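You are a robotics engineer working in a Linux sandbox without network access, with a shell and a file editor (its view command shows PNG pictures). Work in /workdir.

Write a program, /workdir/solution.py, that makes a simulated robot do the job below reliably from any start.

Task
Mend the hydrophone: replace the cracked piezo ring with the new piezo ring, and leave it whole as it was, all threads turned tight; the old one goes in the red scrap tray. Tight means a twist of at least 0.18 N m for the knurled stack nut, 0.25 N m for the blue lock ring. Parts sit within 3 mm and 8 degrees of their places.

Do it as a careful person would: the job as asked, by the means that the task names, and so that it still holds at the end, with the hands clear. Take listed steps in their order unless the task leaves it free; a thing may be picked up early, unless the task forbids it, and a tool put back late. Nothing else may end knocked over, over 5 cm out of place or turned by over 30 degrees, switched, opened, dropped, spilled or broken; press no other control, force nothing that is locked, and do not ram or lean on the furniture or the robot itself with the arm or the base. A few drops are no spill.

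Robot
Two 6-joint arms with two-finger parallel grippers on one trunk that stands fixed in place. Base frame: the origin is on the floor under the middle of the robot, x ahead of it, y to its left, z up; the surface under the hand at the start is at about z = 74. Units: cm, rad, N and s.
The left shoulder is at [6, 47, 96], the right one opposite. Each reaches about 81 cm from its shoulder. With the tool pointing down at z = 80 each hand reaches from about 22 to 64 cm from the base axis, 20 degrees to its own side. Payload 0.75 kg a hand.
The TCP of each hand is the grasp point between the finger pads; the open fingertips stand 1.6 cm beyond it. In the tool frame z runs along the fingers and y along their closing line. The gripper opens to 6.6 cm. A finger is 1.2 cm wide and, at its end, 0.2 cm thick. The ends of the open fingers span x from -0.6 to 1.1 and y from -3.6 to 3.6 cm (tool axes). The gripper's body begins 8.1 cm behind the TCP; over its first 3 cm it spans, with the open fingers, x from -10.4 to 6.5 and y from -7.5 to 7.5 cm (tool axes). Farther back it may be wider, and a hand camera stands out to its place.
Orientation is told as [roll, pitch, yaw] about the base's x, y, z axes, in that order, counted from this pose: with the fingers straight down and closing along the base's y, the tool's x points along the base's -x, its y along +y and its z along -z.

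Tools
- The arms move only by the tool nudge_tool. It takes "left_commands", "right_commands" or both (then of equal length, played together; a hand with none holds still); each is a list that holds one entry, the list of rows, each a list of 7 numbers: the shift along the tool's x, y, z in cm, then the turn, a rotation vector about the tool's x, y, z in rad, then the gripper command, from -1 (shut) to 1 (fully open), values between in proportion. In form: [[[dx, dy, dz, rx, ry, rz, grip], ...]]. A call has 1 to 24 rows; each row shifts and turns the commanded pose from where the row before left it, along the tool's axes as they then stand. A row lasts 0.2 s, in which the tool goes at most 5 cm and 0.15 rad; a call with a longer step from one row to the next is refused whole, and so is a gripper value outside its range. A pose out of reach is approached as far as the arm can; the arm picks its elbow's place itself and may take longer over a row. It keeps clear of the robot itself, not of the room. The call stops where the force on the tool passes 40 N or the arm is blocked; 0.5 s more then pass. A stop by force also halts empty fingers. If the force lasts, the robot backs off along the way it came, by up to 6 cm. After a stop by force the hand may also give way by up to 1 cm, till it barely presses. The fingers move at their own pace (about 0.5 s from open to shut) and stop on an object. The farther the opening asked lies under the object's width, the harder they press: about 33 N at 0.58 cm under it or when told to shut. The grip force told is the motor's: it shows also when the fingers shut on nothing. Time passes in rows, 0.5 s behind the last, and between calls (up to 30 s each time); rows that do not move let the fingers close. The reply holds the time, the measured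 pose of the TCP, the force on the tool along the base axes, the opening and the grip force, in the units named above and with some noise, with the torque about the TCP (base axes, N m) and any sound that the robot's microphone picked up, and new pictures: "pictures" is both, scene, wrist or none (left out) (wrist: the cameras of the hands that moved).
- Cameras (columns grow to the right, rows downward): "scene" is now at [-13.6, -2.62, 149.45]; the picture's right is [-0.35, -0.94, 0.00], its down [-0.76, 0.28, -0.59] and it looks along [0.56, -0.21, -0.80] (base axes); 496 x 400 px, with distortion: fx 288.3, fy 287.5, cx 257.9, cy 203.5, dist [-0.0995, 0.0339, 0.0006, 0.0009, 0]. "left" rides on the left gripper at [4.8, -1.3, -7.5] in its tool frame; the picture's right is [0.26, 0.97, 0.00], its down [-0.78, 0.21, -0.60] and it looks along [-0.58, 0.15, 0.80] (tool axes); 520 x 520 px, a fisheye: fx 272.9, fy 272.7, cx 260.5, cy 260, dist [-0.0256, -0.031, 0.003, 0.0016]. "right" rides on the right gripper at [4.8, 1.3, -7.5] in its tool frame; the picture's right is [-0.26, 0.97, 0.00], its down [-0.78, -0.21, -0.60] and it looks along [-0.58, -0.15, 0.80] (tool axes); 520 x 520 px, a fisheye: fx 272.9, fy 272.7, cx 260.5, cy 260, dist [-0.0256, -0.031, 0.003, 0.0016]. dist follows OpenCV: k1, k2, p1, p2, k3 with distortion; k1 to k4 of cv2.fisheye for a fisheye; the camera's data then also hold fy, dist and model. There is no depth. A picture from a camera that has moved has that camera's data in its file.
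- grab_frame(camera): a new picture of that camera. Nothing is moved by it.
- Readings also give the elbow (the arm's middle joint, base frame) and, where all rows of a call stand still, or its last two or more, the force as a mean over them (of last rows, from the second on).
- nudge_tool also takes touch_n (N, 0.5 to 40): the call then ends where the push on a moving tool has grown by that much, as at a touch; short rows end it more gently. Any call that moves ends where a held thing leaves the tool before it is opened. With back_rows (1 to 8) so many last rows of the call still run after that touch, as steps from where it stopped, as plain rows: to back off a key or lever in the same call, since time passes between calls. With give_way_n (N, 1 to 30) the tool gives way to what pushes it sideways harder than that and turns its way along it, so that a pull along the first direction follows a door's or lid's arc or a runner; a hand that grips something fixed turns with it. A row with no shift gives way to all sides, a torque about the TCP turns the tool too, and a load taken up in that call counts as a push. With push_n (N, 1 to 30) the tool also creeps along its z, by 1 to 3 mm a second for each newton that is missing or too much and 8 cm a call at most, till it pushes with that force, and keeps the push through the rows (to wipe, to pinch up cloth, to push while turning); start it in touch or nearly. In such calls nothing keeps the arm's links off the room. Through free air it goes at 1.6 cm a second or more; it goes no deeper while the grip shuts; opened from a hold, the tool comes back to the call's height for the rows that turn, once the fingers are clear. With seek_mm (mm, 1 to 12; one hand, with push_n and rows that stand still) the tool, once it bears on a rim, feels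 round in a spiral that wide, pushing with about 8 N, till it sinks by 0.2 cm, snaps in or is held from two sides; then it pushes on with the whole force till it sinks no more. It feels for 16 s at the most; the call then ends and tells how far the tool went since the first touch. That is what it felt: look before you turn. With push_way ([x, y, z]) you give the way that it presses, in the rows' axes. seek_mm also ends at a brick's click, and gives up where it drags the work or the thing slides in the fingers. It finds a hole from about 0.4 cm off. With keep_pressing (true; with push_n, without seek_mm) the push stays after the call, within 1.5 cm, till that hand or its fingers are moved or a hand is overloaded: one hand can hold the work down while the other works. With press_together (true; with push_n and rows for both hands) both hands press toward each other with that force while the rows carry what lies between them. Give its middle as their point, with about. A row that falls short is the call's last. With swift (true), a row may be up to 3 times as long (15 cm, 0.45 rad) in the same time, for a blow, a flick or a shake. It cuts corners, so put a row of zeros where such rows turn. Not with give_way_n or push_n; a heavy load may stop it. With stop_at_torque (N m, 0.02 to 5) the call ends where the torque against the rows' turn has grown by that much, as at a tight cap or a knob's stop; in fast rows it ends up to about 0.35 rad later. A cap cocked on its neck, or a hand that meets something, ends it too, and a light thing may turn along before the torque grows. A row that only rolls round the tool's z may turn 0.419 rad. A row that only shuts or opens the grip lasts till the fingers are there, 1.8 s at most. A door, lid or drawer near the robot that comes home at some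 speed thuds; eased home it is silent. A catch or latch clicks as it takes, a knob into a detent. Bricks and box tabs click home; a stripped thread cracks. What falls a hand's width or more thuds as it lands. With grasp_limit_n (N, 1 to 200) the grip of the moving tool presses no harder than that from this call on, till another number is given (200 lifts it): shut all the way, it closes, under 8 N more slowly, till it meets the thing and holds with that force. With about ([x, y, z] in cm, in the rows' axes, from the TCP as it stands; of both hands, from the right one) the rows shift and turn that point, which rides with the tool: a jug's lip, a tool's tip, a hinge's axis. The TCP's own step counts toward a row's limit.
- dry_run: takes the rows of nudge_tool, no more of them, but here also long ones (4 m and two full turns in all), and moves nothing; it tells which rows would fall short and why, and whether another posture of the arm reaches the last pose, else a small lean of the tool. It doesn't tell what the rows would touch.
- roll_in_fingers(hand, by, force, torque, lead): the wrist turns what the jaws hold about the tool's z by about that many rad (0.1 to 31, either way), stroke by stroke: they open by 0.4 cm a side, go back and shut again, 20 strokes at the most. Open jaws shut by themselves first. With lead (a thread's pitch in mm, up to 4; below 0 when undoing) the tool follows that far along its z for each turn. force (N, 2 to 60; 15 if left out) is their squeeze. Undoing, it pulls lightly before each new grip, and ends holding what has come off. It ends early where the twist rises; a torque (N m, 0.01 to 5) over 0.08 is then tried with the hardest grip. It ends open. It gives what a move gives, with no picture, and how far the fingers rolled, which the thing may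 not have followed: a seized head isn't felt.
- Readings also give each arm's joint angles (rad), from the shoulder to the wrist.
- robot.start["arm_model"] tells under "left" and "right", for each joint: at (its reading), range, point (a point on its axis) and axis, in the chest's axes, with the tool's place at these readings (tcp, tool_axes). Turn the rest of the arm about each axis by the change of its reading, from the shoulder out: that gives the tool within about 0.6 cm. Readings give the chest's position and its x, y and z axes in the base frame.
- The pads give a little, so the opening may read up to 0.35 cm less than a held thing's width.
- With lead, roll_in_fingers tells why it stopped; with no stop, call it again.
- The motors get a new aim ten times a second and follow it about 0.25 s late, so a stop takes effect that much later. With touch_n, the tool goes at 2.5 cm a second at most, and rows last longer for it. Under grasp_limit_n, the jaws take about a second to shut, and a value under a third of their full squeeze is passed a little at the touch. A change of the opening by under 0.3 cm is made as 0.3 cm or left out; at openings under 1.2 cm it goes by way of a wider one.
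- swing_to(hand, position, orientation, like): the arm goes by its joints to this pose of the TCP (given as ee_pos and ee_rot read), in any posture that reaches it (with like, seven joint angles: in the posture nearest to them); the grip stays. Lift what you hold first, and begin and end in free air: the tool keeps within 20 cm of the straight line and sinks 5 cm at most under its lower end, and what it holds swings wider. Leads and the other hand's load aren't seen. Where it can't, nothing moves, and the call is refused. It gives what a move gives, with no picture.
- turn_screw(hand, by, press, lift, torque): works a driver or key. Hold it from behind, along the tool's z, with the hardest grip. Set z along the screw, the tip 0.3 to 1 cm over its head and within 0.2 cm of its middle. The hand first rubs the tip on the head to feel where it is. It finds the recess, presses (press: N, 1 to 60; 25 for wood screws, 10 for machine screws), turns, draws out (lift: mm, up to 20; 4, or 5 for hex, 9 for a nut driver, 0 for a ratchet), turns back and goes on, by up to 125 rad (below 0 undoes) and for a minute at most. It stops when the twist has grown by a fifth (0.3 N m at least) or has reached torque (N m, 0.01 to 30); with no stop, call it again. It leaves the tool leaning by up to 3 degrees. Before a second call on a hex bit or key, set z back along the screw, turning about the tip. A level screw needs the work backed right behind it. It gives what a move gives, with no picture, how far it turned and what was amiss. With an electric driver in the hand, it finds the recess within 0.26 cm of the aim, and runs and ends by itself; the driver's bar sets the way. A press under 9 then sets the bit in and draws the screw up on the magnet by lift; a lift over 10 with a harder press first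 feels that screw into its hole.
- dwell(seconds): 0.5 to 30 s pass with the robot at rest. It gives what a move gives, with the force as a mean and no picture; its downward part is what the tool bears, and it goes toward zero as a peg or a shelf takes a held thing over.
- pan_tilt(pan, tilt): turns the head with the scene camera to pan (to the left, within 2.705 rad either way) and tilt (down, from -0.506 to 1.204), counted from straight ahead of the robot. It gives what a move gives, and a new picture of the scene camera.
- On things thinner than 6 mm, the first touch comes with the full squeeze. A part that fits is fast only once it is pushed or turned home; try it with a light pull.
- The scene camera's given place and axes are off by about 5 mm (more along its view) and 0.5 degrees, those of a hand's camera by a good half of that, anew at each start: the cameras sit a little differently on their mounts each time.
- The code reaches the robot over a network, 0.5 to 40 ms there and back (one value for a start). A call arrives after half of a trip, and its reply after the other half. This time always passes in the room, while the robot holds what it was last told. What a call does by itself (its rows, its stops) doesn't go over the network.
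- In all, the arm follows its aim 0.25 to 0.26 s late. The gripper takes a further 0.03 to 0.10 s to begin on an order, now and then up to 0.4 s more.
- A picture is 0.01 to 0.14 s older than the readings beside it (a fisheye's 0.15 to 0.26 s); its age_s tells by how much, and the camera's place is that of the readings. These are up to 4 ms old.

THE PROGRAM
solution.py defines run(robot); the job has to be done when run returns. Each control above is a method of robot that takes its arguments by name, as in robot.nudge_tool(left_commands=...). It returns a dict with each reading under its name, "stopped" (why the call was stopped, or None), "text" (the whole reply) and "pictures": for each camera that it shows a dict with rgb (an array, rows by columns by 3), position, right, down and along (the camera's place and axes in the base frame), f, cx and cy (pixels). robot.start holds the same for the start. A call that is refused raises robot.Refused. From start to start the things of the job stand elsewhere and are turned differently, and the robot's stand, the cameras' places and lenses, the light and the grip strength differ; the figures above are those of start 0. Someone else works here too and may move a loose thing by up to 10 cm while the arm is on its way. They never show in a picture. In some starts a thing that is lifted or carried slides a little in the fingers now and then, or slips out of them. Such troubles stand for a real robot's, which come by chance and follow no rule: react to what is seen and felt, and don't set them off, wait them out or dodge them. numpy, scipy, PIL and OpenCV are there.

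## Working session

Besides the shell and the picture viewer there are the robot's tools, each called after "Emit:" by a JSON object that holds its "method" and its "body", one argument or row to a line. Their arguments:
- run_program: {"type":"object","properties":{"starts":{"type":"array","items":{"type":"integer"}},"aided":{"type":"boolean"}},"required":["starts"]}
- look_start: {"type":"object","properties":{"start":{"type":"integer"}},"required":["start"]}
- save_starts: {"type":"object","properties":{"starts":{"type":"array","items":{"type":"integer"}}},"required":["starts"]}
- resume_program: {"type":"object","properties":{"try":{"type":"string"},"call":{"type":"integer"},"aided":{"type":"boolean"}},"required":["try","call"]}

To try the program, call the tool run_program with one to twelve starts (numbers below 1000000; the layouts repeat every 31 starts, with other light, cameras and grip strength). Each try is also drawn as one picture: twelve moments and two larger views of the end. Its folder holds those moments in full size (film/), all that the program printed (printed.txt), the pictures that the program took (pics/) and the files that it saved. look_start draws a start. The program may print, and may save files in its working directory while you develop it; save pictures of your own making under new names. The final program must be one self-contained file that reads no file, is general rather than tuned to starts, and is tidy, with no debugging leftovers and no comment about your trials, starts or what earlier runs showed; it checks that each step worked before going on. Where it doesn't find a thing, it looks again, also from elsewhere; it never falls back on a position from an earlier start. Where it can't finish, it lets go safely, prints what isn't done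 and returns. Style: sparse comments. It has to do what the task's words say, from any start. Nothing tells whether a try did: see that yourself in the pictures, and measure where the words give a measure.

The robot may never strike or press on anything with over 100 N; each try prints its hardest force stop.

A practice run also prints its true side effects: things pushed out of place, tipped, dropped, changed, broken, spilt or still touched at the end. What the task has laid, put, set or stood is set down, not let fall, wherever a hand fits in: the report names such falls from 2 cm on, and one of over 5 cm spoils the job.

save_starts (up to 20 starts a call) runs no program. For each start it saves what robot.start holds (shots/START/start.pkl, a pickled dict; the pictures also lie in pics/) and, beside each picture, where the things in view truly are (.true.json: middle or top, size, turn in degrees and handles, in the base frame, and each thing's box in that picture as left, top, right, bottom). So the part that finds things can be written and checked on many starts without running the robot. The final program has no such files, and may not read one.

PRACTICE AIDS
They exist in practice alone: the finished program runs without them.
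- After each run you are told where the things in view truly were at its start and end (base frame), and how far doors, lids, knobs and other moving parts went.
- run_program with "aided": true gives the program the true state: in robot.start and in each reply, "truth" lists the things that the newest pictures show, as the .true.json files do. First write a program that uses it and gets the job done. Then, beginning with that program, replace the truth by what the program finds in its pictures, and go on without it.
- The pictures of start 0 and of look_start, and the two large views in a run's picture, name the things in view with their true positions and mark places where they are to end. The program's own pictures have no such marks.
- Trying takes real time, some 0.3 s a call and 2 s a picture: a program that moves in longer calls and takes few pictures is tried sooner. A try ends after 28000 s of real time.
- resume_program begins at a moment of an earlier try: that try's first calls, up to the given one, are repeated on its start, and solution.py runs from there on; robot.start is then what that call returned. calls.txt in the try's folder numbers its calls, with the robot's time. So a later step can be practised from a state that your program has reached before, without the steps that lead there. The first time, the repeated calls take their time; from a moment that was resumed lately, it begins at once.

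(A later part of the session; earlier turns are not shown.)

```bash
cd /workdir && cat src/a_geom.py src/b_view.py src/c_shape.py
```

```text
"""Replace the cracked piezo ring of the hydrophone. Lengths in cm, angles in rad."""
from collections import namedtuple
from copy import copy

import cv2
import numpy as np
from scipy.ndimage import maximum_filter
from scipy.optimize import least_squares
from scipy.spatial.transform import Rotation

TABLE = 74.0
PAD = np.array([0.37, 0, 1.6])  # from the TCP to the middle of the fingertips: the point that all poses refer to
UP = np.array([0., 0., 1.])
DOWN = np.diag([-1., 1., -1.])
norm = np.linalg.norm
rad = np.radians


class Trouble(Exception):
    """A step could not be finished."""


class Dropped(Trouble):
    """What the hand held has left it."""


def unit(v):
    return v / norm(v, axis=-1, keepdims=True)


def wrap(a):
    return (a + np.pi) % (2 * np.pi) - np.pi


def rotation(v):
    return cv2.Rodrigues(np.asarray(v, float))[0]


def rotvec(R):
    return Rotation.from_matrix(R).as_rotvec()


def heading(a):
    return np.array([np.cos(a), np.sin(a), 0.])


def bearing(v):
    return np.arctan2(v[1], v[0])


def at(xy, z):
    return np.array([xy[0], xy[1], z], float)


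def gap(a, b):
    return np.hypot(a[0] - b[0], a[1] - b[1])


def tool(yaw, lean=0.):
    """Fingers down, leaning forward along yaw; the camera trails and the bracket leads."""
    return rotation(yaw * UP) @ rotation([0, -lean, 0]) @ DOWN


def flipped(yaw, lean):
    """As tool(), rolled by half a turn: the camera is on top."""
    return tool(yaw, lean) @ np.diag([-1., -1., 1.])


def upright(axis):
    """The least rotation that takes the vertical to axis."""
    return rotation(np.cross(UP, axis) / np.sinc(np.arccos(np.clip(axis[2], -1, 1)) / np.pi))


class Kinematics:
    def __init__(self, start, side):
        model = start['arm_model'][side]
        self.used = [i for i, a in enumerate(model['axis']) if norm(a) > 0.5]
        axes, origin = np.array(start['chest axes'], float).T, np.array(start['chest position'], float)
        self.zero = np.array(model['at'])[self.used]
        self.range = np.array(model['range'])[self.used]
        self.points = np.array(model['point'])[self.used] @ axes.T + origin
        self.axes = unit(np.array(model['axis'])[self.used] @ axes.T)
        self.frame = Rotation.from_matrix(axes @ np.array(model['tool_axes']).T).as_matrix()
        self.pad = axes @ np.array(model['tcp']) + origin + self.frame @ PAD
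        self.shoulder = self.points[1]

    def forward(self, q, jacobian=False):
        R, t, axes, points = np.eye(3), np.zeros(3), [], []
        for axis, point, angle in zip(self.axes, self.points, q - self.zero):
            axes.append(R @ axis)
            points.append(R @ point + t)
            Q = rotation(axis * angle)
            t, R = R @ (point - Q @ point) + t, R @ Q
        p = R @ self.pad + t
        if not jacobian:
            return p, R @ self.frame
        axes = np.array(axes)
        return p, R @ self.frame, np.vstack([np.cross(axes, p - np.array(points)).T, axes.T])

    def inverse(self, p, R, q):
        """Joints for a pose near q, and the error that is left."""
        weight = np.array([1, 1, 1, 30, 30, 30.])
        q = np.array(q, float)
        for _ in range(40):
            p0, R0, J = self.forward(q, True)
            e = np.r_[p - p0, rotvec(R @ R0.T)] * weight
            if norm(e) < 1e-3:
                break
            J = J * weight[:, None]
            step = np.linalg.solve(J.T @ J + 0.05 * np.eye(6), J.T @ e)
            q = q + step * min(1, 0.3 / np.abs(step).max())
        return q, norm(e)

    def room(self, q):
        return min((q - self.range[:, 0]).min(), (self.range[:, 1] - q).min())


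# A finger's corners, and the lines along which it stands out against what lies behind it, for a shut gripper.
FINGER_HULL = np.array([(1.05, 0, 1.6), (-0.1, 0, 1.6), (1.05, 0.25, 1.6), (2.6, 0, -4.4), (2.6, 1.8, -4.4),
                        (-1.5, 0, -6.5), (-1.5, 2.5, -6.5), (3.5, 0.1, -5.2), (3.5, 3.5, -5.2), (3.0, 0.1, -6.8),
                        (3.0, 3.5, -6.8)]) - PAD
FINGER_LINES = np.array([[(0.925, 0.33, 1.37), (1.533, 1.61, -1.62)], [(0.15, 0, 1.6), (0.635, 0, 1.6)],
                         [(-1.41, 0.36, -2.08), (-0.17, 0.02, 1.37)]]) - PAD


class View:
    """A picture with its lens and its pose in the base frame."""

    def __init__(self, picture):
        self.rgb = picture['rgb']
        self.image = cv2.GaussianBlur(self.rgb.astype(np.float32), (0, 0), 0.7)
        self.p = np.array(picture['position'], float)
        axes = np.array([picture['right'], picture['down'], picture['along']], float).T
        self.R = Rotation.from_matrix(axes).as_matrix()
        self.f = np.array([picture['f'], picture.get('fy', picture['f'])])
        self.c = np.array([picture['cx'], picture['cy']])
        self.k = np.array(picture['dist'], float)
        self.fisheye = picture.get('model') == 'fisheye'
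        self.hand = None

    def pixels(self, X):
        k = self.k
        if self.fisheye:
            r = np.hypot(X[..., 0], X[..., 1]) + 1e-12
            t = np.arctan2(r, X[..., 2])
            s = np.minimum(t * t, 1.5)
            d = t * (1 + s * (k[0] + s * (k[1] + s * (k[2] + s * k[3]))))
            return X[..., :2] * (d / r)[..., None] * self.f + self.c
        depth = np.maximum(X[..., 2], 1e-3)
        x, y = X[..., 0] / depth, X[..., 1] / depth
        s = np.minimum(x * x + y * y, 2.)
        g = 1 + s * (k[0] + s * (k[1] + s * k[4]))
        return np.stack([x * g + 2 * k[2] * x * y + k[3] * (s + 2 * x * x),
                         y * g + k[2] * (s + 2 * y * y) + 2 * k[3] * x * y], -1) * self.f + self.c

    def project(self, X):
        return self.pixels((np.asarray(X, float) - self.p) @ self.R)

    def sample(self, image, uv):
        uv = np.asarray(uv, np.float32)
        flat = uv.reshape(-1, 2)
        n = len(flat)
        flat = np.vstack([flat, np.zeros((-n % 256 + 256, 2), np.float32)]).reshape(-1, 256, 2)
        out = cv2.remap(image, flat, None, cv2.INTER_LINEAR, borderMode=cv2.BORDER_REPLICATE)
        return out.reshape(-1, *image.shape[2:])[:n].reshape(*uv.shape[:-1], *image.shape[2:])

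    def sees(self, X, margin=0.12):
        """Which points lie in the picture and clear of the camera's own fingers."""
        uv = self.project(X)
        size = np.array(self.rgb.shape[1::-1])
        seen = ((uv > 3) & (uv < size - 4)).all(-1)
        if self.fisheye:
            seen &= norm(uv - self.c, axis=-1) < 0.52 * size[0]
        if self.hand is None:
            return seen
        p, R, width = self.hand
        eye, local = (self.p - p) @ R, (X - p) @ R
        for side in (-1, 1):
            corners = np.array([[x + margin * sx, side * (width / 2 + y + margin * sy), z + margin]
                                for x, y, z in FINGER_HULL for sx in (-1, 1) for sy in (-1, 1)])
            mask = np.zeros(self.rgb.shape[:2], np.uint8)
            cv2.fillConvexPoly(mask, cv2.convexHull(self.project(corners @ R.T + p).astype(np.int32)), 1)
            beyond = np.maximum(side * local[..., 1], side * eye[1]) > width / 2 - margin
            seen &= ~(beyond & (self.sample(mask, uv) > 0))
        return seen

    def normals(self, X, tangents):
        uv = self.project(X)
        t = unit(self.project(X + 0.01 * tangents) - uv)
        return uv, np.stack([t[:, 1], -t[:, 0]], -1)

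    def edges(self, uv, normal, reach, colour=None):
        """Offset and strength of the best edge along each normal; colour asks for one kind of step."""
        t = np.arange(-reach - 1, reach + 1.01, 0.5)
        line = uv[:, None] + t[None, :, None] * normal[:, None]
        along = np.stack([-normal[:, 1], normal[:, 0]], -1)[:, None]
        profile = sum(self.sample(self.image, line + s * along) for s in (-1, 0, 1)) / 3
        step = profile[:, 2:] - profile[:, :-2]
        g = norm(step, axis=-1) if colour is None else step @ colour
        t = t[2:-2]
        a, b, c = g[:, :-2], g[:, 1:-1], g[:, 2:]
        merit = np.where((b >= a) & (b >= c) & (b > 0), np.sqrt(np.abs(b)) / (1 + (t / reach) ** 2), 0)
        i, k = np.arange(len(uv)), merit.argmax(1)
        a, b, c = a[i, k], b[i, k], c[i, k]
        fine = np.clip(0.5 * (a - c) / np.minimum(a - 2 * b + c, -1e-6), -1, 1)
        return t[k] + 0.5 * fine, np.where(merit[i, k] > 0, b, 0)

    def rays(self, uv):
        m = (np.asarray(uv, float) - self.c) / self.f
        X = np.concatenate([m, np.ones_like(m[..., :1])], -1)
        if self.fisheye:
            d = np.hypot(m[..., 0], m[..., 1]) + 1e-12
            t = d
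            for _ in range(10):
                t = np.minimum(d / np.polyval([*self.k[::-1], 1], np.minimum(t * t, 1.5)), 1.5)
            X[..., :2] *= (np.tan(t) / d)[..., None]
        else:
            for _ in range(10):
                X[..., :2] += m - (self.pixels(X) - self.c) / self.f
        return unit(X) @ self.R.T

    def on_level(self, uv, z):
        ray = self.rays(uv)
        return self.p + ray * ((z - self.p[2]) / np.minimum(ray[..., 2], -1e-3))[..., None]


# A turned shape, heights from its foot: solids (radius, bore, bottom, top), rims (radius, height) and
# sides (radius, bottom, top).
Shape = namedtuple('Shape', 'solids rims sides top')
Fit = namedtuple('Fit', 'foot axis score')


def unhidden(shape, points, eye):
    """Which points the shape does not hide from the eye, all in the shape's own frame."""
    seen, ray = np.ones(len(points), bool), eye - points
    rise = np.where(np.abs(ray[:, 2]) < 1e-6, 1e-6, ray[:, 2])
    nearest = -(points[:, :2] * ray[:, :2]).sum(1) / ((ray[:, :2] ** 2).sum(1) + 1e-9)
    for r, bore, z0, z1 in shape.solids:
        ends = (np.array([[z0 + 0.02], [z1 - 0.02]]) - points[:, 2]) / rise
        enter, leave = np.maximum(ends.min(0), 0), np.minimum(ends.max(0), 1)
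        first, closest, last = (norm(points[:, :2] + s[:, None] * ray[:, :2], axis=1)
                                for s in (enter, np.clip(nearest, enter, leave), leave))
        seen &= (leave <= enter) | (closest > r - 0.01) | (np.maximum(first, last) < bore)
    return seen


def outline(shape, foot, axis, view):
    """Points and tangents of the edges that the view can see, in the shape's own frame."""
    Q = upright(axis)
    eye = (view.p - foot) @ Q
    points, tangents = [], []
    for r, z in shape.rims:
        a = np.linspace(0, 2 * np.pi, int(14 + 18 * r), endpoint=False)
        points.append(np.c_[r * np.cos(a), r * np.sin(a), np.full(len(a), z)])
        tangents.append(np.c_[-np.sin(a), np.cos(a), 0 * a])
    for r, z0, z1 in shape.sides:
        if gap(eye, (0, 0)) > 1.1 * r:
            z = np.linspace(z0, z1, int(4 + 3 * (z1 - z0)))[1:-1]
            for s in (-1, 1):
                a = bearing(eye) + s * np.arccos(r / gap(eye, (0, 0)))
                points.append(r * heading(a) + z[:, None] * UP)
                tangents.append(np.tile(s * UP, (len(z), 1)))
    points, tangents = np.vstack(points), np.vstack(tangents)
    seen = view.sees(points @ Q.T + foot) & unhidden(shape, points, eye)
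    return points[seen], tangents[seen]


def edge_scorer(view, blur):
    """A function that tells how well sets of points lie on edges of the right direction."""
    smooth = cv2.GaussianBlur(view.image, (0, 0), blur)
    gx, gy = cv2.Sobel(smooth, cv2.CV_32F, 1, 0, scale=0.125), cv2.Sobel(smooth, cv2.CV_32F, 0, 1, scale=0.125)
    tensor = np.dstack([(gx * gx).sum(2), (gx * gy).sum(2), (gy * gy).sum(2)])

    def score(points, normal):
        J, (nx, ny) = view.sample(tensor, view.project(points)), normal.T
        across = np.maximum(J[..., 0] * nx * nx + 2 * J[..., 1] * nx * ny + J[..., 2] * ny * ny, 0)
        total = J[..., 0] + J[..., 2] + 1e-6
        return ((across / total) ** 8 * np.sqrt(total) / (np.sqrt(total) + 12 / blur)).mean(-1)
    return score


def search(view, shape, foot, side, rise, tilt, count=10):
    """The likeliest poses on a grid: shifted by up to side and rise, then tilted about the top."""
    points, tangents = outline(shape, foot, UP, view)
    high = np.flatnonzero(points[:, 2] > (shape.top - 2 if tilt else -1))
    if len(high) < 12:
        return []
    top, normal = foot + shape.top * UP, view.normals(points + foot, tangents)[1]
    pixel = norm(top - view.p) / view.f[0]
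    step = max(1.2 * pixel, side / 36)
    span = np.arange(-np.ceil(side / step), np.ceil(side / step) + 1) * step
    ray = (top - view.p) / max(view.p[2] - top[2], 0.3 * norm(top - view.p))
    depths = np.linspace(-rise, rise, 1 + 2 * int(np.ceil(rise / 0.4)))
    shifts = np.stack(np.meshgrid(span, span, [0.], indexing='ij'), -1) + depths[:, None] * ray
    high, score = high[::1 + len(high) // 70], edge_scorer(view, 0.5 * step / pixel)
    merit = np.array([score(points[high] + foot + row[..., None, :], normal[high]) for row in shifts])
    merit -= 0.02 * (norm(shifts[..., :2], axis=-1) / side) ** 2
    peaks = merit == maximum_filter(merit, 3)
    span = np.linspace(-tilt, tilt, 1 + 2 * int(tilt / 0.015))
    axes = unit(np.array([[x, y, 1] for x in span for y in span]))
    leaning = np.array([(points - shape.top * UP) @ upright(axis).T for axis in axes])
    poses = []
    for shift in shifts[peaks][np.argsort(-merit[peaks])[:count]]:
        axis = axes[np.argmax(score(leaning + top + shift, normal))]
        poses.append((top + shift - shape.top * axis, axis))
    return poses


def refine(view, shape, foot, axis, spread, tilt):
    """Pull a pose onto the edges; spread (x, y, z) and tilt say how far it may be off."""
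    middle = foot + shape.top * axis
    sigma = np.r_[spread, tilt, tilt] + 1e-5
    x, score = np.zeros(5), 0.

    def pose(x):
        a = unit(axis + [x[3], x[4], 0])
        return middle + x[:3] - shape.top * a, a

    for reach in (3.5, 2.5, 2, 1.5):
        f, a = pose(x)
        points, tangents = outline(shape, f, a, view)
        if len(points) < 12:
            return Fit(f, a, 0.)
        Q = upright(a)
        uv, normal = view.normals(points @ Q.T + f, tangents @ Q.T)
        offset, strength = view.edges(uv, normal, reach)
        moved = [pose(x + d) for d in 1e-4 * np.eye(5)]
        J = np.array([((view.project(points @ upright(a).T + f) - uv) * normal).sum(1) for f, a in moved]).T / 1e-4
        step = np.zeros(5)
        for _ in range(5):
            w = strength ** 2 / (strength ** 2 + 60) / (1 + ((J @ step - offset) / (0.3 * reach)) ** 2)
            step = np.linalg.solve(J.T * w @ J + np.diag(sigma ** -2), J.T @ (w * offset) - x / sigma ** 2)
        x = x + step
        score = np.mean((np.abs(J @ step - offset) < 0.8) & (strength > 5))
    return Fit(*pose(x), score)


def locate(view, shape, foot, side, rise=0.4, tilt=0.):
    """The best fit of a shape that stands about upright near foot."""
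    fits = [refine(view, shape, *pose, [0.5, 0.5, 0.1 + rise / 2], 0.02 + tilt / 2)
            for pose in search(view, shape, foot, side, rise, tilt)]
    return max(fits, key=lambda fit: fit.score, default=Fit(foot, UP, 0.))
```

```bash
cd /workdir && cat src/d_arm.py src/e_find.py src/f_calib.py
```

```text
# How far each joint's command has to lead before friction lets the joint go.
PLAY = np.array([5.0, 10.5, 5.5, 1.5, 1.5, 4.8]) * 1e-3
OPENING = 6.6


class Link:
    """The robot, and its newest readings."""

    def __init__(self, robot):
        self.robot, self.reply = robot, robot.start

    def call(self, name, **arguments):
        try:
            reply = getattr(self.robot, name)(**arguments)
        except self.robot.Refused as refusal:
            raise Trouble(f'{name} was refused: {refusal}') from None
        if 'left_ee_pos' in reply:
            self.reply = reply
        return reply


class Arm:
    """One arm. Joints q are the motors' readings plus the offsets found by calibration."""

    def __init__(self, link, side):
        self.link, self.side = link, side
        self.kin = Kinematics(link.robot.start, side)
        self.offset = np.zeros(6)
        self.sag = np.array([0, -0.006, 0, 0, 0, 0])
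        self.opening, self.least_width = OPENING, -1.
        self.solved = (None, None)
        self.aim = self.motors + self.sag
        self.sights = []
        view = View(link.robot.start['pictures'][side])
        p, R = self.read_pose()
        self.eye, self.gaze = (view.p - p) @ R, R.T @ view.R

    def reading(self, name):
        return self.link.reply[f'{self.side}_{name}']

    def read_pose(self):
        R = Rotation.from_euler('xyz', self.reading('ee_rot')).as_matrix() @ DOWN
        return self.reading('ee_pos') + R @ PAD, R

    @property
    def motors(self):
        """The joint readings are coarse; the tool's reading refines them."""
        if self.solved[0] != self.link.reply['t']:
            coarse = np.array(self.reading('joint angles'))[self.kin.used]
            self.solved = self.link.reply['t'], self.kin.inverse(*self.read_pose(), coarse)[0]
        return self.solved[1]

    @property
    def q(self):
        return self.motors + self.offset

    @property
    def p(self):
        return self.kin.forward(self.q)[0]

    @property
    def R(self):
        return self.kin.forward(self.q)[1]

    @property
    def width(self):
        return self.reading('grip_width')

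    def facing(self, p):
        return bearing(p - self.kin.shoulder)

    def solve(self, p, R, near=None, room=0.06):
        """Joints for a pose, or None. Without near, the usual elbow-up posture with the wrist bent down."""
        if near is None:
            near = np.array([self.facing(p - 21 * R[:, 2]), 0.5, 1.3, 0, 1.2, 0])
            for _ in range(2):
                near[5] += rotvec(self.kin.forward(near)[1].T @ R)[2]
            q, miss = self.kin.inverse(p, R, near)
            q[5] = wrap(q[5])
            miss += q[4] < 0.25
        else:
            q, miss = self.kin.inverse(p, R, near)
        return q if miss < 0.02 and self.kin.room(q - self.offset) > room else None

    def reaches(self, p, R, *levels):
        return all(self.solve(at(p, z), R, room=0.12) is not None for z in (p[2], *levels))

    def line(self, p, R, step, start=None):
        """Joints along the straight way to a pose."""
        q = self.q if start is None else start
        p0, R0 = self.kin.forward(q)
        turn, way = rotvec(R0.T @ R), []
        for s in np.linspace(0, 1, 2 + int(max(norm(p - p0) / step, norm(turn) / 0.12)))[1:]:
            q = self.solve(p0 + s * (p - p0), R0 @ rotation(s * turn), q, room=0.01)
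            if q is None:
                raise Trouble(f'the {self.side} hand cannot reach {np.round(p, 1)}')
            way.append(q)
        return way

    def send(self, aims, may_stop=False, **options):
        """Command these motor angles in turn."""
        rows, grip = [], float(np.clip(2 * self.opening / OPENING - 1, -1, 1))
        poses = [(p - R @ PAD, R) for p, R in map(self.kin.forward, [self.aim, *aims])]
        for (p0, R0), (p, R) in zip(poses, poses[1:]):
            turn = rotvec(R0.T @ R)
            n = 1 + int(max(norm(p - p0) / 4.9, norm(turn) / 0.148))
            rows += [[*((p - p0) @ R0 @ rotation(turn * i / n) / n).tolist(), *(turn / n).tolist(), grip]
                     for i in range(n)]
        for chunk in np.array_split(rows, 1 + (len(rows) - 1) // 24):
            reply = self.link.call('nudge_tool', **{f'{self.side}_commands': [chunk.tolist()]}, **options)
            if reply['stopped']:
                break
        self.aim = self.motors if reply['stopped'] else aims[-1]
        if self.width < self.least_width:
            self.least_width = -1.
            raise Dropped(f'the {self.side} hand lost its load at {np.round(self.p, 1)}')
        if reply['stopped'] and not may_stop:
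            raise Trouble(f'the {self.side} hand was stopped at {np.round(self.p, 1)}: {reply["stopped"]}')
        return reply

    def follow(self, way, **options):
        """Take the joints along a way, leading each by its play; end in the middle of it, where they hold best."""
        rest, lead, aims = self.motors, np.zeros(6), []
        for q in way:
            q = q - self.offset
            moves = np.abs(q - rest) > 0.2 * PLAY
            lead = np.where(moves, np.sign(q - rest), lead)
            if not aims:
                aims.append(rest + 0.8 * lead * PLAY)
            rest = np.where(moves, q, rest)
            aims.append(rest + lead * PLAY)
        return self.send(np.array([*aims, aims[-1], rest + 0.3 * lead * PLAY]) + self.sag, **options)

    def shift(self, p, R=None, step=3., **options):
        return self.follow(self.line(p, self.R if R is None else R, step), **options)

    def settle(self, p, R, within=0.1, step=1., free=True):
        """Move till the readings agree with a pose; in free air, learn from the misses how the joints sag."""
        for _ in range(6 if free else 3):
            way = self.line(p, R, step)
            self.follow(way)
            miss = np.clip(way[-1] - self.q, -0.02, 0.02)
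            self.sag = self.sag + free * np.where(np.abs(miss) > 0.006, 0.7, 0.3) * miss
            if norm(self.p - p) < within:
                break

    def spin(self, p, yaw, by, rise=0., step=0.13, **options):
        """Turn the upright tool about the vertical through p."""
        q, way = self.q, []
        for s in np.linspace(0, 1, 2 + int(abs(by) / step))[1:]:
            q = self.solve(p + s * rise * UP, tool(yaw + s * by), q, room=0.01)
            if q is None:
                raise Trouble(f'the {self.side} wrist cannot turn that far')
            way.append(q)
        return self.follow(way, **options)

    def travel(self, p, R):
        """To a pose in free air: the tool goes straight and turns as the joints do."""
        q = self.solve(p, R)
        if q is None:
            raise Trouble(f'the {self.side} hand cannot reach {np.round(p, 1)}')
        start, p0, way = self.q, self.p, []
        for s in np.linspace(0, 1, 2 + int(max(norm(p - p0) / 3.5, np.abs(q - start).max() / 0.12)))[1:]:
            between = start + s * (q - start)
            straight = self.solve(p0 + s * (p - p0), self.kin.forward(between)[1], between)
            way.append(between if straight is None else straight)
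        self.follow(way)
        if np.abs(self.q - q).max() > 0.1:
            raise Trouble(f'the {self.side} arm got no further than {np.round(self.p, 1)}')

    def open(self, opening=OPENING):
        self.opening, self.least_width = opening, -1.
        self.send([self.aim])

    def grip(self, force, low, high):
        """Shut the jaws; true if they stop between these widths."""
        self.opening = 0.
        self.send([self.aim], grasp_limit_n=force)
        held = low <= self.width <= high
        self.least_width = low - 0.3 if held else -1.
        return held

    def relax(self):
        """Take the strain off whatever the hand touches."""
        self.send([self.motors + self.sag])

    def look(self):
        view = View(self.send([self.aim], pictures='wrist')['pictures'][self.side])
        view.motors, view.width = self.motors, self.width
        return self.posed(view)

    def posed(self, view):
        p, R = self.kin.forward(view.motors + self.offset)
        view.p, view.R, view.hand = p + R @ self.eye, R @ self.gaze, (p, R, view.width)
        return view


WHOLE = Shape([(2.6, 0, 0, 4.2), (2.83, 0, 4.2, 5.6), (2.1, 0, 5.6, 10.7), (1.75, 0, 10.7, 11.5), (2.117, 1.9, 10.7, 12.6)],
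              [(2.117, 12.6), (1.898, 12.6), (1.75, 11.5), (2.83, 5.6), (2.83, 4.2)],
              [(2.117, 10.7, 12.6), (2.83, 4.2, 5.6)], 12.6)
GLAND_LEVEL = 2.1
TRAY_HALF, TRAY_HEIGHT = (5.5, 4.25), 2.4
CELL = 0.25
BENCH = np.stack(np.mgrid[20:78:CELL, -56:46:CELL], -1)
Mat = namedtuple('Mat', 'front right left')
Tray = namedtuple('Tray', 'middle angle')


def from_above(view, z):
    """Log colours of the bench as the view shows it at a level, and the cells that it does see."""
    X = np.dstack([BENCH, np.full(BENCH.shape[:2], z)])
    return np.log(view.sample(view.image, view.project(X)) + 10), view.sees(X)


def mat_mask(colour, seen):
    r, g, b = np.moveaxis(colour, -1, 0)
    middle = seen & (b - r > 0.15) & (np.abs(BENCH - (42, -8)) < (12, 18)).all(-1)
    return (b - r > 0.3 * np.median(np.r_[(b - r)[middle], 0.5])) & (b - g > -0.02)


def find_mat(view):
    mask = mat_mask(*from_above(view, TABLE))
    x, y = BENCH[:, 0, 0], BENCH[0, :, 1]
    across = cv2.medianBlur((mask[(x > 31) & (x < 54)].mean(0) > 0.2).astype(np.uint8)[None], 13)[0]
    right, left = y[(across == 0) & (y < -8)].max(initial=y[0]), y[(across == 0) & (y > -8)].min(initial=y[-1])
    along = mask[:, (y > right) & (y < left)].mean(1)
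    return Mat(x[(along < 0.4) & (x < 36)].max(initial=x[0]), right, left) if left - right > 30 else None


def over_mat(mat, xy, margin):
    return (xy[..., 0] > mat.front + margin) & (xy[..., 1] > mat.right + margin) & (xy[..., 1] < mat.left - margin)


def largest_patch(mask, bridge):
    """Cells of the largest patch, with gaps of up to bridge closed."""
    joined = cv2.dilate(mask.astype(np.uint8), np.ones((int(bridge / CELL) | 1,) * 2, np.uint8))
    labels = cv2.connectedComponents(joined)[1] * mask
    return BENCH[labels == 1 + np.bincount(labels.ravel(), minlength=2)[1:].argmax()]


def find_cage(view, mat):
    """The hydrophone's foot, roughly, from the yellow of its cage."""
    colour, seen = from_above(view, TABLE + 10)
    r, g, b = np.moveaxis(colour, -1, 0)
    yellow = (g - b > 0.15) & (r - g > -0.12) & (r + b - 2 * g < -0.1) & (b < cv2.blur(b, (49, 49)) - 0.3)
    cells = largest_patch(seen & over_mat(mat, BENCH, -3) & (BENCH[..., 0] < 64) & yellow, 1.3)
    return at(cells.mean(0), TABLE) if len(cells) * CELL ** 2 > 4 else None


def find_tray(view, mat):
    colour, seen = from_above(view, TABLE + TRAY_HEIGHT / 2)
    r, g, b = np.moveaxis(colour, -1, 0)
    cells = largest_patch(seen & over_mat(mat, BENCH, -3.5) & (r - g > 0.15) & (r + b - 2 * g > 0.2), 0.8)
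    if len(cells) < 100:
        return None
    corners = cv2.boxPoints(cv2.minAreaRect(cells.astype(np.float32)))
    short, long = sorted(np.diff(corners[:3], axis=0), key=norm)
    return Tray(at(corners.mean(0), TABLE), bearing(long)) if 7.5 < norm(short) and 10 < norm(long) < 15 else None


def find_strays(view, mat, known, white):
    """Small things on the mat that the known blocks do not account for, the plainest first."""
    colour, seen = from_above(view, TABLE + 0.8)
    on_mat, inner = mat_mask(colour, seen), cv2.blur(colour, (5, 5))
    steps = np.round(2.4 / CELL * np.array([heading(a)[:2] for a in np.arange(12) * np.pi / 6])).astype(int)
    around = np.array([np.roll(colour, s, (0, 1)) for s in steps])
    merit = np.sort(inner.min(-1) - around.min(-1) if white else norm(around - inner, axis=-1), 0)[1]
    merit = cv2.GaussianBlur(np.maximum(merit, 0), (0, 0), 1.5)
    merit *= seen & over_mat(mat, BENCH, -3) & (BENCH[..., 0] < 72) & (np.sum([np.roll(on_mat, s, (0, 1)) for s in steps], 0) > 1)
    peaks = (merit > (0.06 if white else 0.15)) & (merit == cv2.dilate(merit, np.ones((13, 13), np.uint8)))
    places = [at(xy, TABLE) for xy in BENCH[peaks][np.argsort(-merit[peaks])]]
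    return [p for p in places if clearance(np.linspace(p + 0.8 * UP, view.p, 120), 0, known) > 0.5]


def find_gland(views, foot):
    """The way that the black cable gland points, or None."""
    angles = np.arange(180) * np.pi / 90
    X = foot + GLAND_LEVEL * UP + np.array([[r * heading(a) for r in (3.3, 3.6, 3.9)] for a in angles])
    merit, count = np.zeros(180), np.zeros(180)
    for view in views:
        seen = (view.sees(X) & unhidden(WHOLE, (X - foot).reshape(-1, 3), view.p - foot).reshape(180, 3)).all(1)
        light = np.log(view.sample(view.image, view.project(X))[..., 2] + 10).mean(1)
        seen = seen & np.roll(seen, 8) & np.roll(seen, -8)
        merit += seen * (np.minimum(np.roll(light, 8), np.roll(light, -8)) - light)
        count += seen
    merit = np.convolve(np.tile(merit / np.maximum(count, 1), 3), np.hanning(11) / 5, 'same')[180:360]
    return angles[merit.argmax()] if merit.max() > 0.25 else None


MOUNT_SPREAD = np.array([0.35, 0.35, 0.35, 0.006, 0.006, 0.006])
OFFSET_SPREAD = rad([1, 1, 1, 3, 2, 4])


def fit_mount(arm, views):
    """Find where the camera really sits from the outline of the fingers, which is the same in all views."""
    view = copy(views[0])
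    view.image = np.mean([v.image for v in views], 0)
    points, tangents = [], []
    for side in (-1, 1):
        for (a, b), n in zip(FINGER_LINES, (10, 4, 10)):
            points.append((np.linspace(a, b, n) + [0, view.width / 2, 0]) * [1, side, 1])
            tangents.append(np.tile(unit(b - a) * [side, 1, side], (n, 1)))
    points, tangents = np.vstack(points), np.vstack(tangents)

    def seen(m):
        view.p, view.R = arm.eye + m[:3], arm.gaze @ rotation(m[3:])
        return view.normals(points, tangents)

    normal = seen(np.zeros(6))[1]
    light = np.log(view.image.mean(2) + 15)
    shifts = np.mgrid[-16:17, -16:17, -8:9].reshape(3, -1).T * [0.08, 0.06, 0.14]
    uv = view.project(points - shifts[:, None])
    contrast = np.tanh(3 * (view.sample(light, uv + 2 * normal) - view.sample(light, uv - 2 * normal))).mean(1)
    m = np.r_[shifts[np.argmax(contrast - 0.05 * (shifts ** 2).sum(1))], 0, 0, 0]
    uv, normal = seen(m)
    for reach in (3, 2, 2):
        offset, strength = view.edges(uv, normal, reach, np.ones(3) / 3)
        found, way = uv + offset[:, None] * normal, normal * (strength > 4)[:, None]
        fit = least_squares(lambda m: np.r_[((seen(m)[0] - found) * way).sum(1) / 0.4, m / MOUNT_SPREAD], m,
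                            loss='soft_l1')
        m = fit.x
        uv, normal = seen(m)
    arm.eye, arm.gaze = view.p, view.R
    return np.mean((np.abs(fit.fun[:-6]) < 1.5) & (strength > 4))


def fit_joints(arm):
    """Joint offsets from arm.sights: groups of (motors, point in the camera's frame), each of the cage's top."""
    def tops(offset):
        for group in arm.sights:
            poses = [arm.kin.forward(motors + offset) for motors, _ in group]
            points = np.array([point for _, point in group])
            seen = np.array([p + R @ (arm.eye + arm.gaze @ point) for (p, R), point in zip(poses, points)])
            rays = unit(np.array([R @ arm.gaze @ point for (_, R), point in zip(poses, points)]))
            yield seen, rays, norm(points, axis=1)

    def misfit(x):
        out = [x[:6] / OFFSET_SPREAD]
        for (seen, rays, distance), xy in zip(tops(x[:6]), x[6:].reshape(-1, 2)):
            e = seen - at(xy, TABLE + WHOLE.top)
            out.append(((e - 0.75 * (e * rays).sum(1, keepdims=True) * rays) / (0.003 * distance[:, None])).ravel())
        return np.concatenate(out)

    x = np.r_[arm.offset, np.ravel([np.median(seen, 0)[:2] for seen, _, _ in tops(arm.offset)])]
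    for loss in ('linear', 'cauchy'):
        x = least_squares(misfit, x, loss=loss, f_scale=2, x_scale=np.r_[OFFSET_SPREAD, np.ones(len(x) - 6)]).x
    arm.offset = x[:6]
    return at(x[-2:], TABLE), norm(misfit(x)[6:].reshape(-1, 3), axis=1)[-len(arm.sights[-1]):]
```

```bash
cd /workdir && cat src/g_room.py src/h_plan.py src/i_part.py
```

```text
# The hand as balls (x, y, z, radius) in the tool's frame; a finger's y counts from its inner face.
FINGER_BALLS = np.array([(0.4, 0.1, 1.2, 0.55), (0.3, 0.3, 0.3, 0.85), (0.2, 0.6, -1, 1.35), (0.1, 1, -2.6, 1.9),
                         (0.2, 1.5, -4.6, 2.4), (0.5, 1.6, -6.3, 2.6)])
BODY_BALLS = np.array([*[(0, y, -9.6, 2.2) for y in (-5.5, -2, 2, 5.5)], (4.4, 0, -8.6, 2.5), (-4.5, 0, -11, 2.6),
                       (-9.2, 0, -11.2, 2.7), (0, 0, -13, 4), (0, 0, -17, 4), (0, 0, -21, 4.5)])


def hand_balls(p, R, opening):
    finger = FINGER_BALLS + [0, opening / 2, 0, 0]
    balls = np.vstack([finger, finger * [1, -1, 1, 1], BODY_BALLS])
    return np.asarray(p)[..., None, :] + (balls[:, :3] - PAD) @ np.swapaxes(R, -1, -2), balls[:, 3]


# What is in the way is a list of upright blocks: x, y, half length, half width, angle, rounding, top.
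def post(xy, radius, top):
    return [xy[0], xy[1], 0, 0, 0, radius, top]


def box(x0, x1, y0, y1, top):
    return [(x0 + x1) / 2, (y0 + y1) / 2, (x1 - x0) / 2, (y1 - y0) / 2, 0, 0, top]


def tray_block(tray):
    return [*tray.middle[:2], *TRAY_HALF, tray.angle, 0, TABLE + TRAY_HEIGHT]


def body_blocks(foot):
    return [post(foot, 4.2, TABLE + 2.9), post(foot, 2.9, TABLE + 5.6), post(foot, 2.2, TABLE + WHOLE.top)]


def hand_blocks(p, R, opening):
    return [post(c, r, c[2] + r) for c, r in zip(*hand_balls(p, R, opening))]


def surroundings(mat, back=55.):
    """The robot's stand, the kits on either side of the mat, and the leaflet that leans back behind it."""
    return [box(-20, 19.5, -70, 70, TABLE + 10), box(20, 80, mat.right - 40, mat.right - 4.5, TABLE + 5),
            box(20, 80, mat.left + 3, mat.left + 40, TABLE + 1.6), box(47, 80, mat.left + 5, mat.left + 40, TABLE + 11),
            *[box(max(back, 55) + 2 * i, 99, -70, 70, TABLE + 4 * i + 4) for i in range(7)]]


def clearance(centres, radii, blocks):
    """The least distance from a set of balls (the last axis but one) to the blocks."""
    x, y, length, width, angle, rounding, top = np.array(blocks, float).T
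    dx, dy, above = centres[..., :1] - x, centres[..., 1:2] - y, centres[..., 2:] - top
    u = np.abs(dx * np.cos(angle) + dy * np.sin(angle)) - length
    v = np.abs(dy * np.cos(angle) - dx * np.sin(angle)) - width
    side = np.hypot(np.maximum(u, 0), np.maximum(v, 0)) - rounding
    return (np.where(above > 0, np.hypot(np.maximum(side, 0), above), side).min(-1) - radii).min(-1)


LEANS = rad([0, 8, 15, 22, 29, 35])
HOLD_LEAN = rad(44)
CRUISE = TABLE + 15
LOFT = TABLE + 20.5
HAND_OPENING = 4.4
Plan = namedtuple('Plan', 'worker holder station heading route spots margin')


def best_pose(arm, p, lean, blocks, opening=HAND_OPENING, levels=(CRUISE,)):
    """The clearance and the orientation of the roomiest way to stand at p with this lean."""
    swings = rad(np.arange(-45, 46, 7.5) if lean else np.arange(-150, 151, 10))
    poses = np.array([tool(arm.facing(p) + swing, lean) for swing in swings])
    room = clearance(*hand_balls(p, poses, opening), blocks)
    for i in np.argsort(0.1 * np.abs(swings) - np.minimum(room, 2)):
        if room[i] > 0 and arm.reaches(p, poses[i], *levels):
            return room[i], poses[i]
    return -1., None


def best_poses(arms, points, blocks, opening=HAND_OPENING, leans=LEANS):
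    """The arm, and an orientation for each point, to take a thing from one to the next with the same lean."""
    best = (0., None, None)
    for arm in arms:
        for lean in leans:
            if max(gap(p, arm.kin.shoulder) for p in points) < 60 + 21 * np.sin(lean):
                rooms, poses = zip(*[best_pose(arm, p, lean, blocks, opening) for p in points])
                if min(rooms) > 1.2:
                    return arm, poses
                best = max(best, (min(rooms), arm, poses), key=lambda choice: choice[0])
    return best[1:]


def hold_pose(foot, way, back=0.):
    """Where the holder pinches the cable gland, which points at it."""
    R = flipped(way, HOLD_LEAN)
    return foot - 3.3 * heading(way) + 1.25 * UP - back * R[:, 2], R


def drag_route(start, goal, blocks):
    """The shortest way for the hydrophone, straight or with one bend, that keeps its gland off the blocks."""
    def room(points):
        return clearance(points, 4.2, blocks)

    bends = np.array([(start + goal) / 2 + d * heading(bearing(goal - start) + np.pi / 2) for d in range(-12, 13, 2)])
    need = np.minimum(1., room(start[None]) - 0.1)
    for bend in sorted(bends, key=lambda p: gap(p, start)):
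        if room(np.r_[np.linspace(start, bend, 12), np.linspace(bend, goal, 12)]) > need:
            return [start, bend, goal]
    return None


def parking(worker, station, way, mat, blocks, margin):
    """Places for two tall and six small parts that the upright hand can get at, or None."""
    places = np.array([at((x, y), TABLE) for x in np.arange(26, 53, 1.25) for y in np.arange(-46, 30, 1.25)])
    distance = norm((places - worker.kin.shoulder)[:, :2], axis=1)
    places = places[over_mat(mat, places, 2 + margin) & (distance > 33) & (distance < 56)
                    & (unit(places - station + 1e-6) @ heading(way) > -0.6) & (norm(places - station, axis=1) < 26)]
    places = places[clearance(places[:, None], 3, blocks) > margin]
    poses = np.array([tool(worker.facing(station) + swing) for swing in rad(np.arange(-135, 136, 22.5))])
    balls = hand_balls(places[:, None] + 0.3 * UP, poses, HAND_OPENING)
    room = clearance(*balls, blocks)
    for way_out in np.arange(8) * np.pi / 4:
        free, spots = room, []
        for radius, height, apart in [(2.9, 7.8, 7.), (1.9, 7., 6.)] + [(1.4, 1.4, 4.5 + margin / 2)] * 6:
            usable = np.flatnonzero(free.max(1) > margin)
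            if not len(usable):
                break
            spots.append(places[usable[np.argmax(places[usable] @ heading(way_out + 0.2))]])
            free = np.minimum(free, clearance(*balls, [post(spots[-1], radius, TABLE + height)]))
            free = np.where(norm(places - spots[-1], axis=1, keepdims=True) < apart, -1, free)
        else:
            return spots
    return None


def make_plan(arms, mat, foot, tray, ring):
    """Choose the arms' roles, where the hydrophone is worked on, and where its parts are laid out."""
    fixed = surroundings(mat) + [tray_block(tray)]
    loose = [tray_block(tray), post(ring, 1.4, TABLE + 1.4), box(0, mat.front, -70, 70, TABLE + 1)]
    stations = np.array([at((x, y), TABLE) for x in np.arange(32, 50.1, 1.5) for y in np.arange(-34, 24, 1.5)])
    stations = stations[over_mat(mat, stations, 6)]
    choices = [(gap(station, foot) + max(0, gap(foot, worker.kin.shoulder) - 57), worker, holder, station)
               for worker, holder in (arms, arms[::-1]) for station in stations
               if gap(foot, worker.kin.shoulder) < 67 and 40 < gap(station, worker.kin.shoulder) < 54.5
               and 50 < gap(station, holder.kin.shoulder) < 69]
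    for margin in (2., 1.5, 1., 0.6):
        for _, worker, holder, station in sorted(choices, key=lambda choice: choice[0]):
            if clearance(station[None], 4.2, loose) < margin:
                continue
            for way in holder.facing(station) + rad([36, -36]):
                hand = [hold_pose(station, way + turn, back) for turn in (-0.1, 0.1) for back in (0, 4)]
                if min(clearance(*hand_balls(p, R, 3.3), fixed) for p, R in hand) < margin / 2:
                    continue
                if not all(holder.reaches(p, R) for p, R in hand):
                    continue
                blocks = fixed + body_blocks(station) + [loose[1]] + hand_blocks(*hold_pose(station, way), 1.2)
                spots = parking(worker, station, way, mat, blocks, margin)
                route = spots and drag_route(foot, station, loose)
                if route and best_poses(arms, [ring + 0.4 * UP], surroundings(mat, ring[0] + 3) + [loose[0]]
                                        + body_blocks(station))[0]:
                    return Plan(worker, holder, station, way, route, spots, margin)
    raise Trouble('there is no room to work on the hydrophone')


STUD_TOP = 10.9
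BLUE_GRIP = 4.6
CAP = Shape([(1.8, 0, 0, 6.7)], [(1.8, 0), (1.76, 6.7), (1.52, 6.95)], [(1.8, 0, 6.6)], 7.)
CAGE = Shape([(2.117, 1.9, 5.9, 7.8)], [(2.117, 7.8), (1.898, 7.8)], [(2.117, 5.9, 7.8)], 7.8)


def disc(radius, height):
    rims = [(radius, height), (radius, 0), (0.31, height)]
    return Shape([(radius, 0.31, 0, height)], rims, [(radius, 0, height)], height)


class Part:
    """Its seat is its height on the hydrophone; the fingertips take it at depth under its top and read width."""

    def __init__(self, name, shape, seat, depth, width, force=20):
        self.name, self.shape, self.seat, self.depth, self.width, self.force = name, shape, seat, depth, width, force
        self.height = shape.top
        self.foot = self.spot = self.hang = None

    def block(self):
        return post(self.foot, 2.9 if self.shape is CAGE else self.shape.solids[0][0], TABLE + self.height)


def piezo(name, seat):
    return Part(name, disc(1.418, 1.4), seat, 0.95, 2.7)


def hydrophone():
    """What sits on the body, from the bottom up. The blue lock ring comes off with the cage."""
    return [piezo('lower piezo ring', 5.5), Part('brass electrode', disc(1.41, 0.8), 6.9, 0.5, 2.7),
            piezo('upper piezo ring', 7.7), Part('green insulator', disc(1.41, 1.), 9.1, 0.65, 2.7),
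            Part('stack nut', disc(1.27, 0.9), 10.1, 0.55, 2.45, 200), Part('black cap', CAP, 4.8, 2., 3.55, 200),
            Part('yellow cage', CAGE, 4.8, 1.3, 4.15, 200)]


def sight(view, shape, foot, side, rise=0.4, tilt=0.02):
    """Where the view shows a shape that stands near foot, or None."""
    fit = refine(view, shape, *search(view, shape, foot, UP, side, rise), [0.5, 0.5, 0.3], tilt)
    return fit if fit.score > 0.4 else None
```

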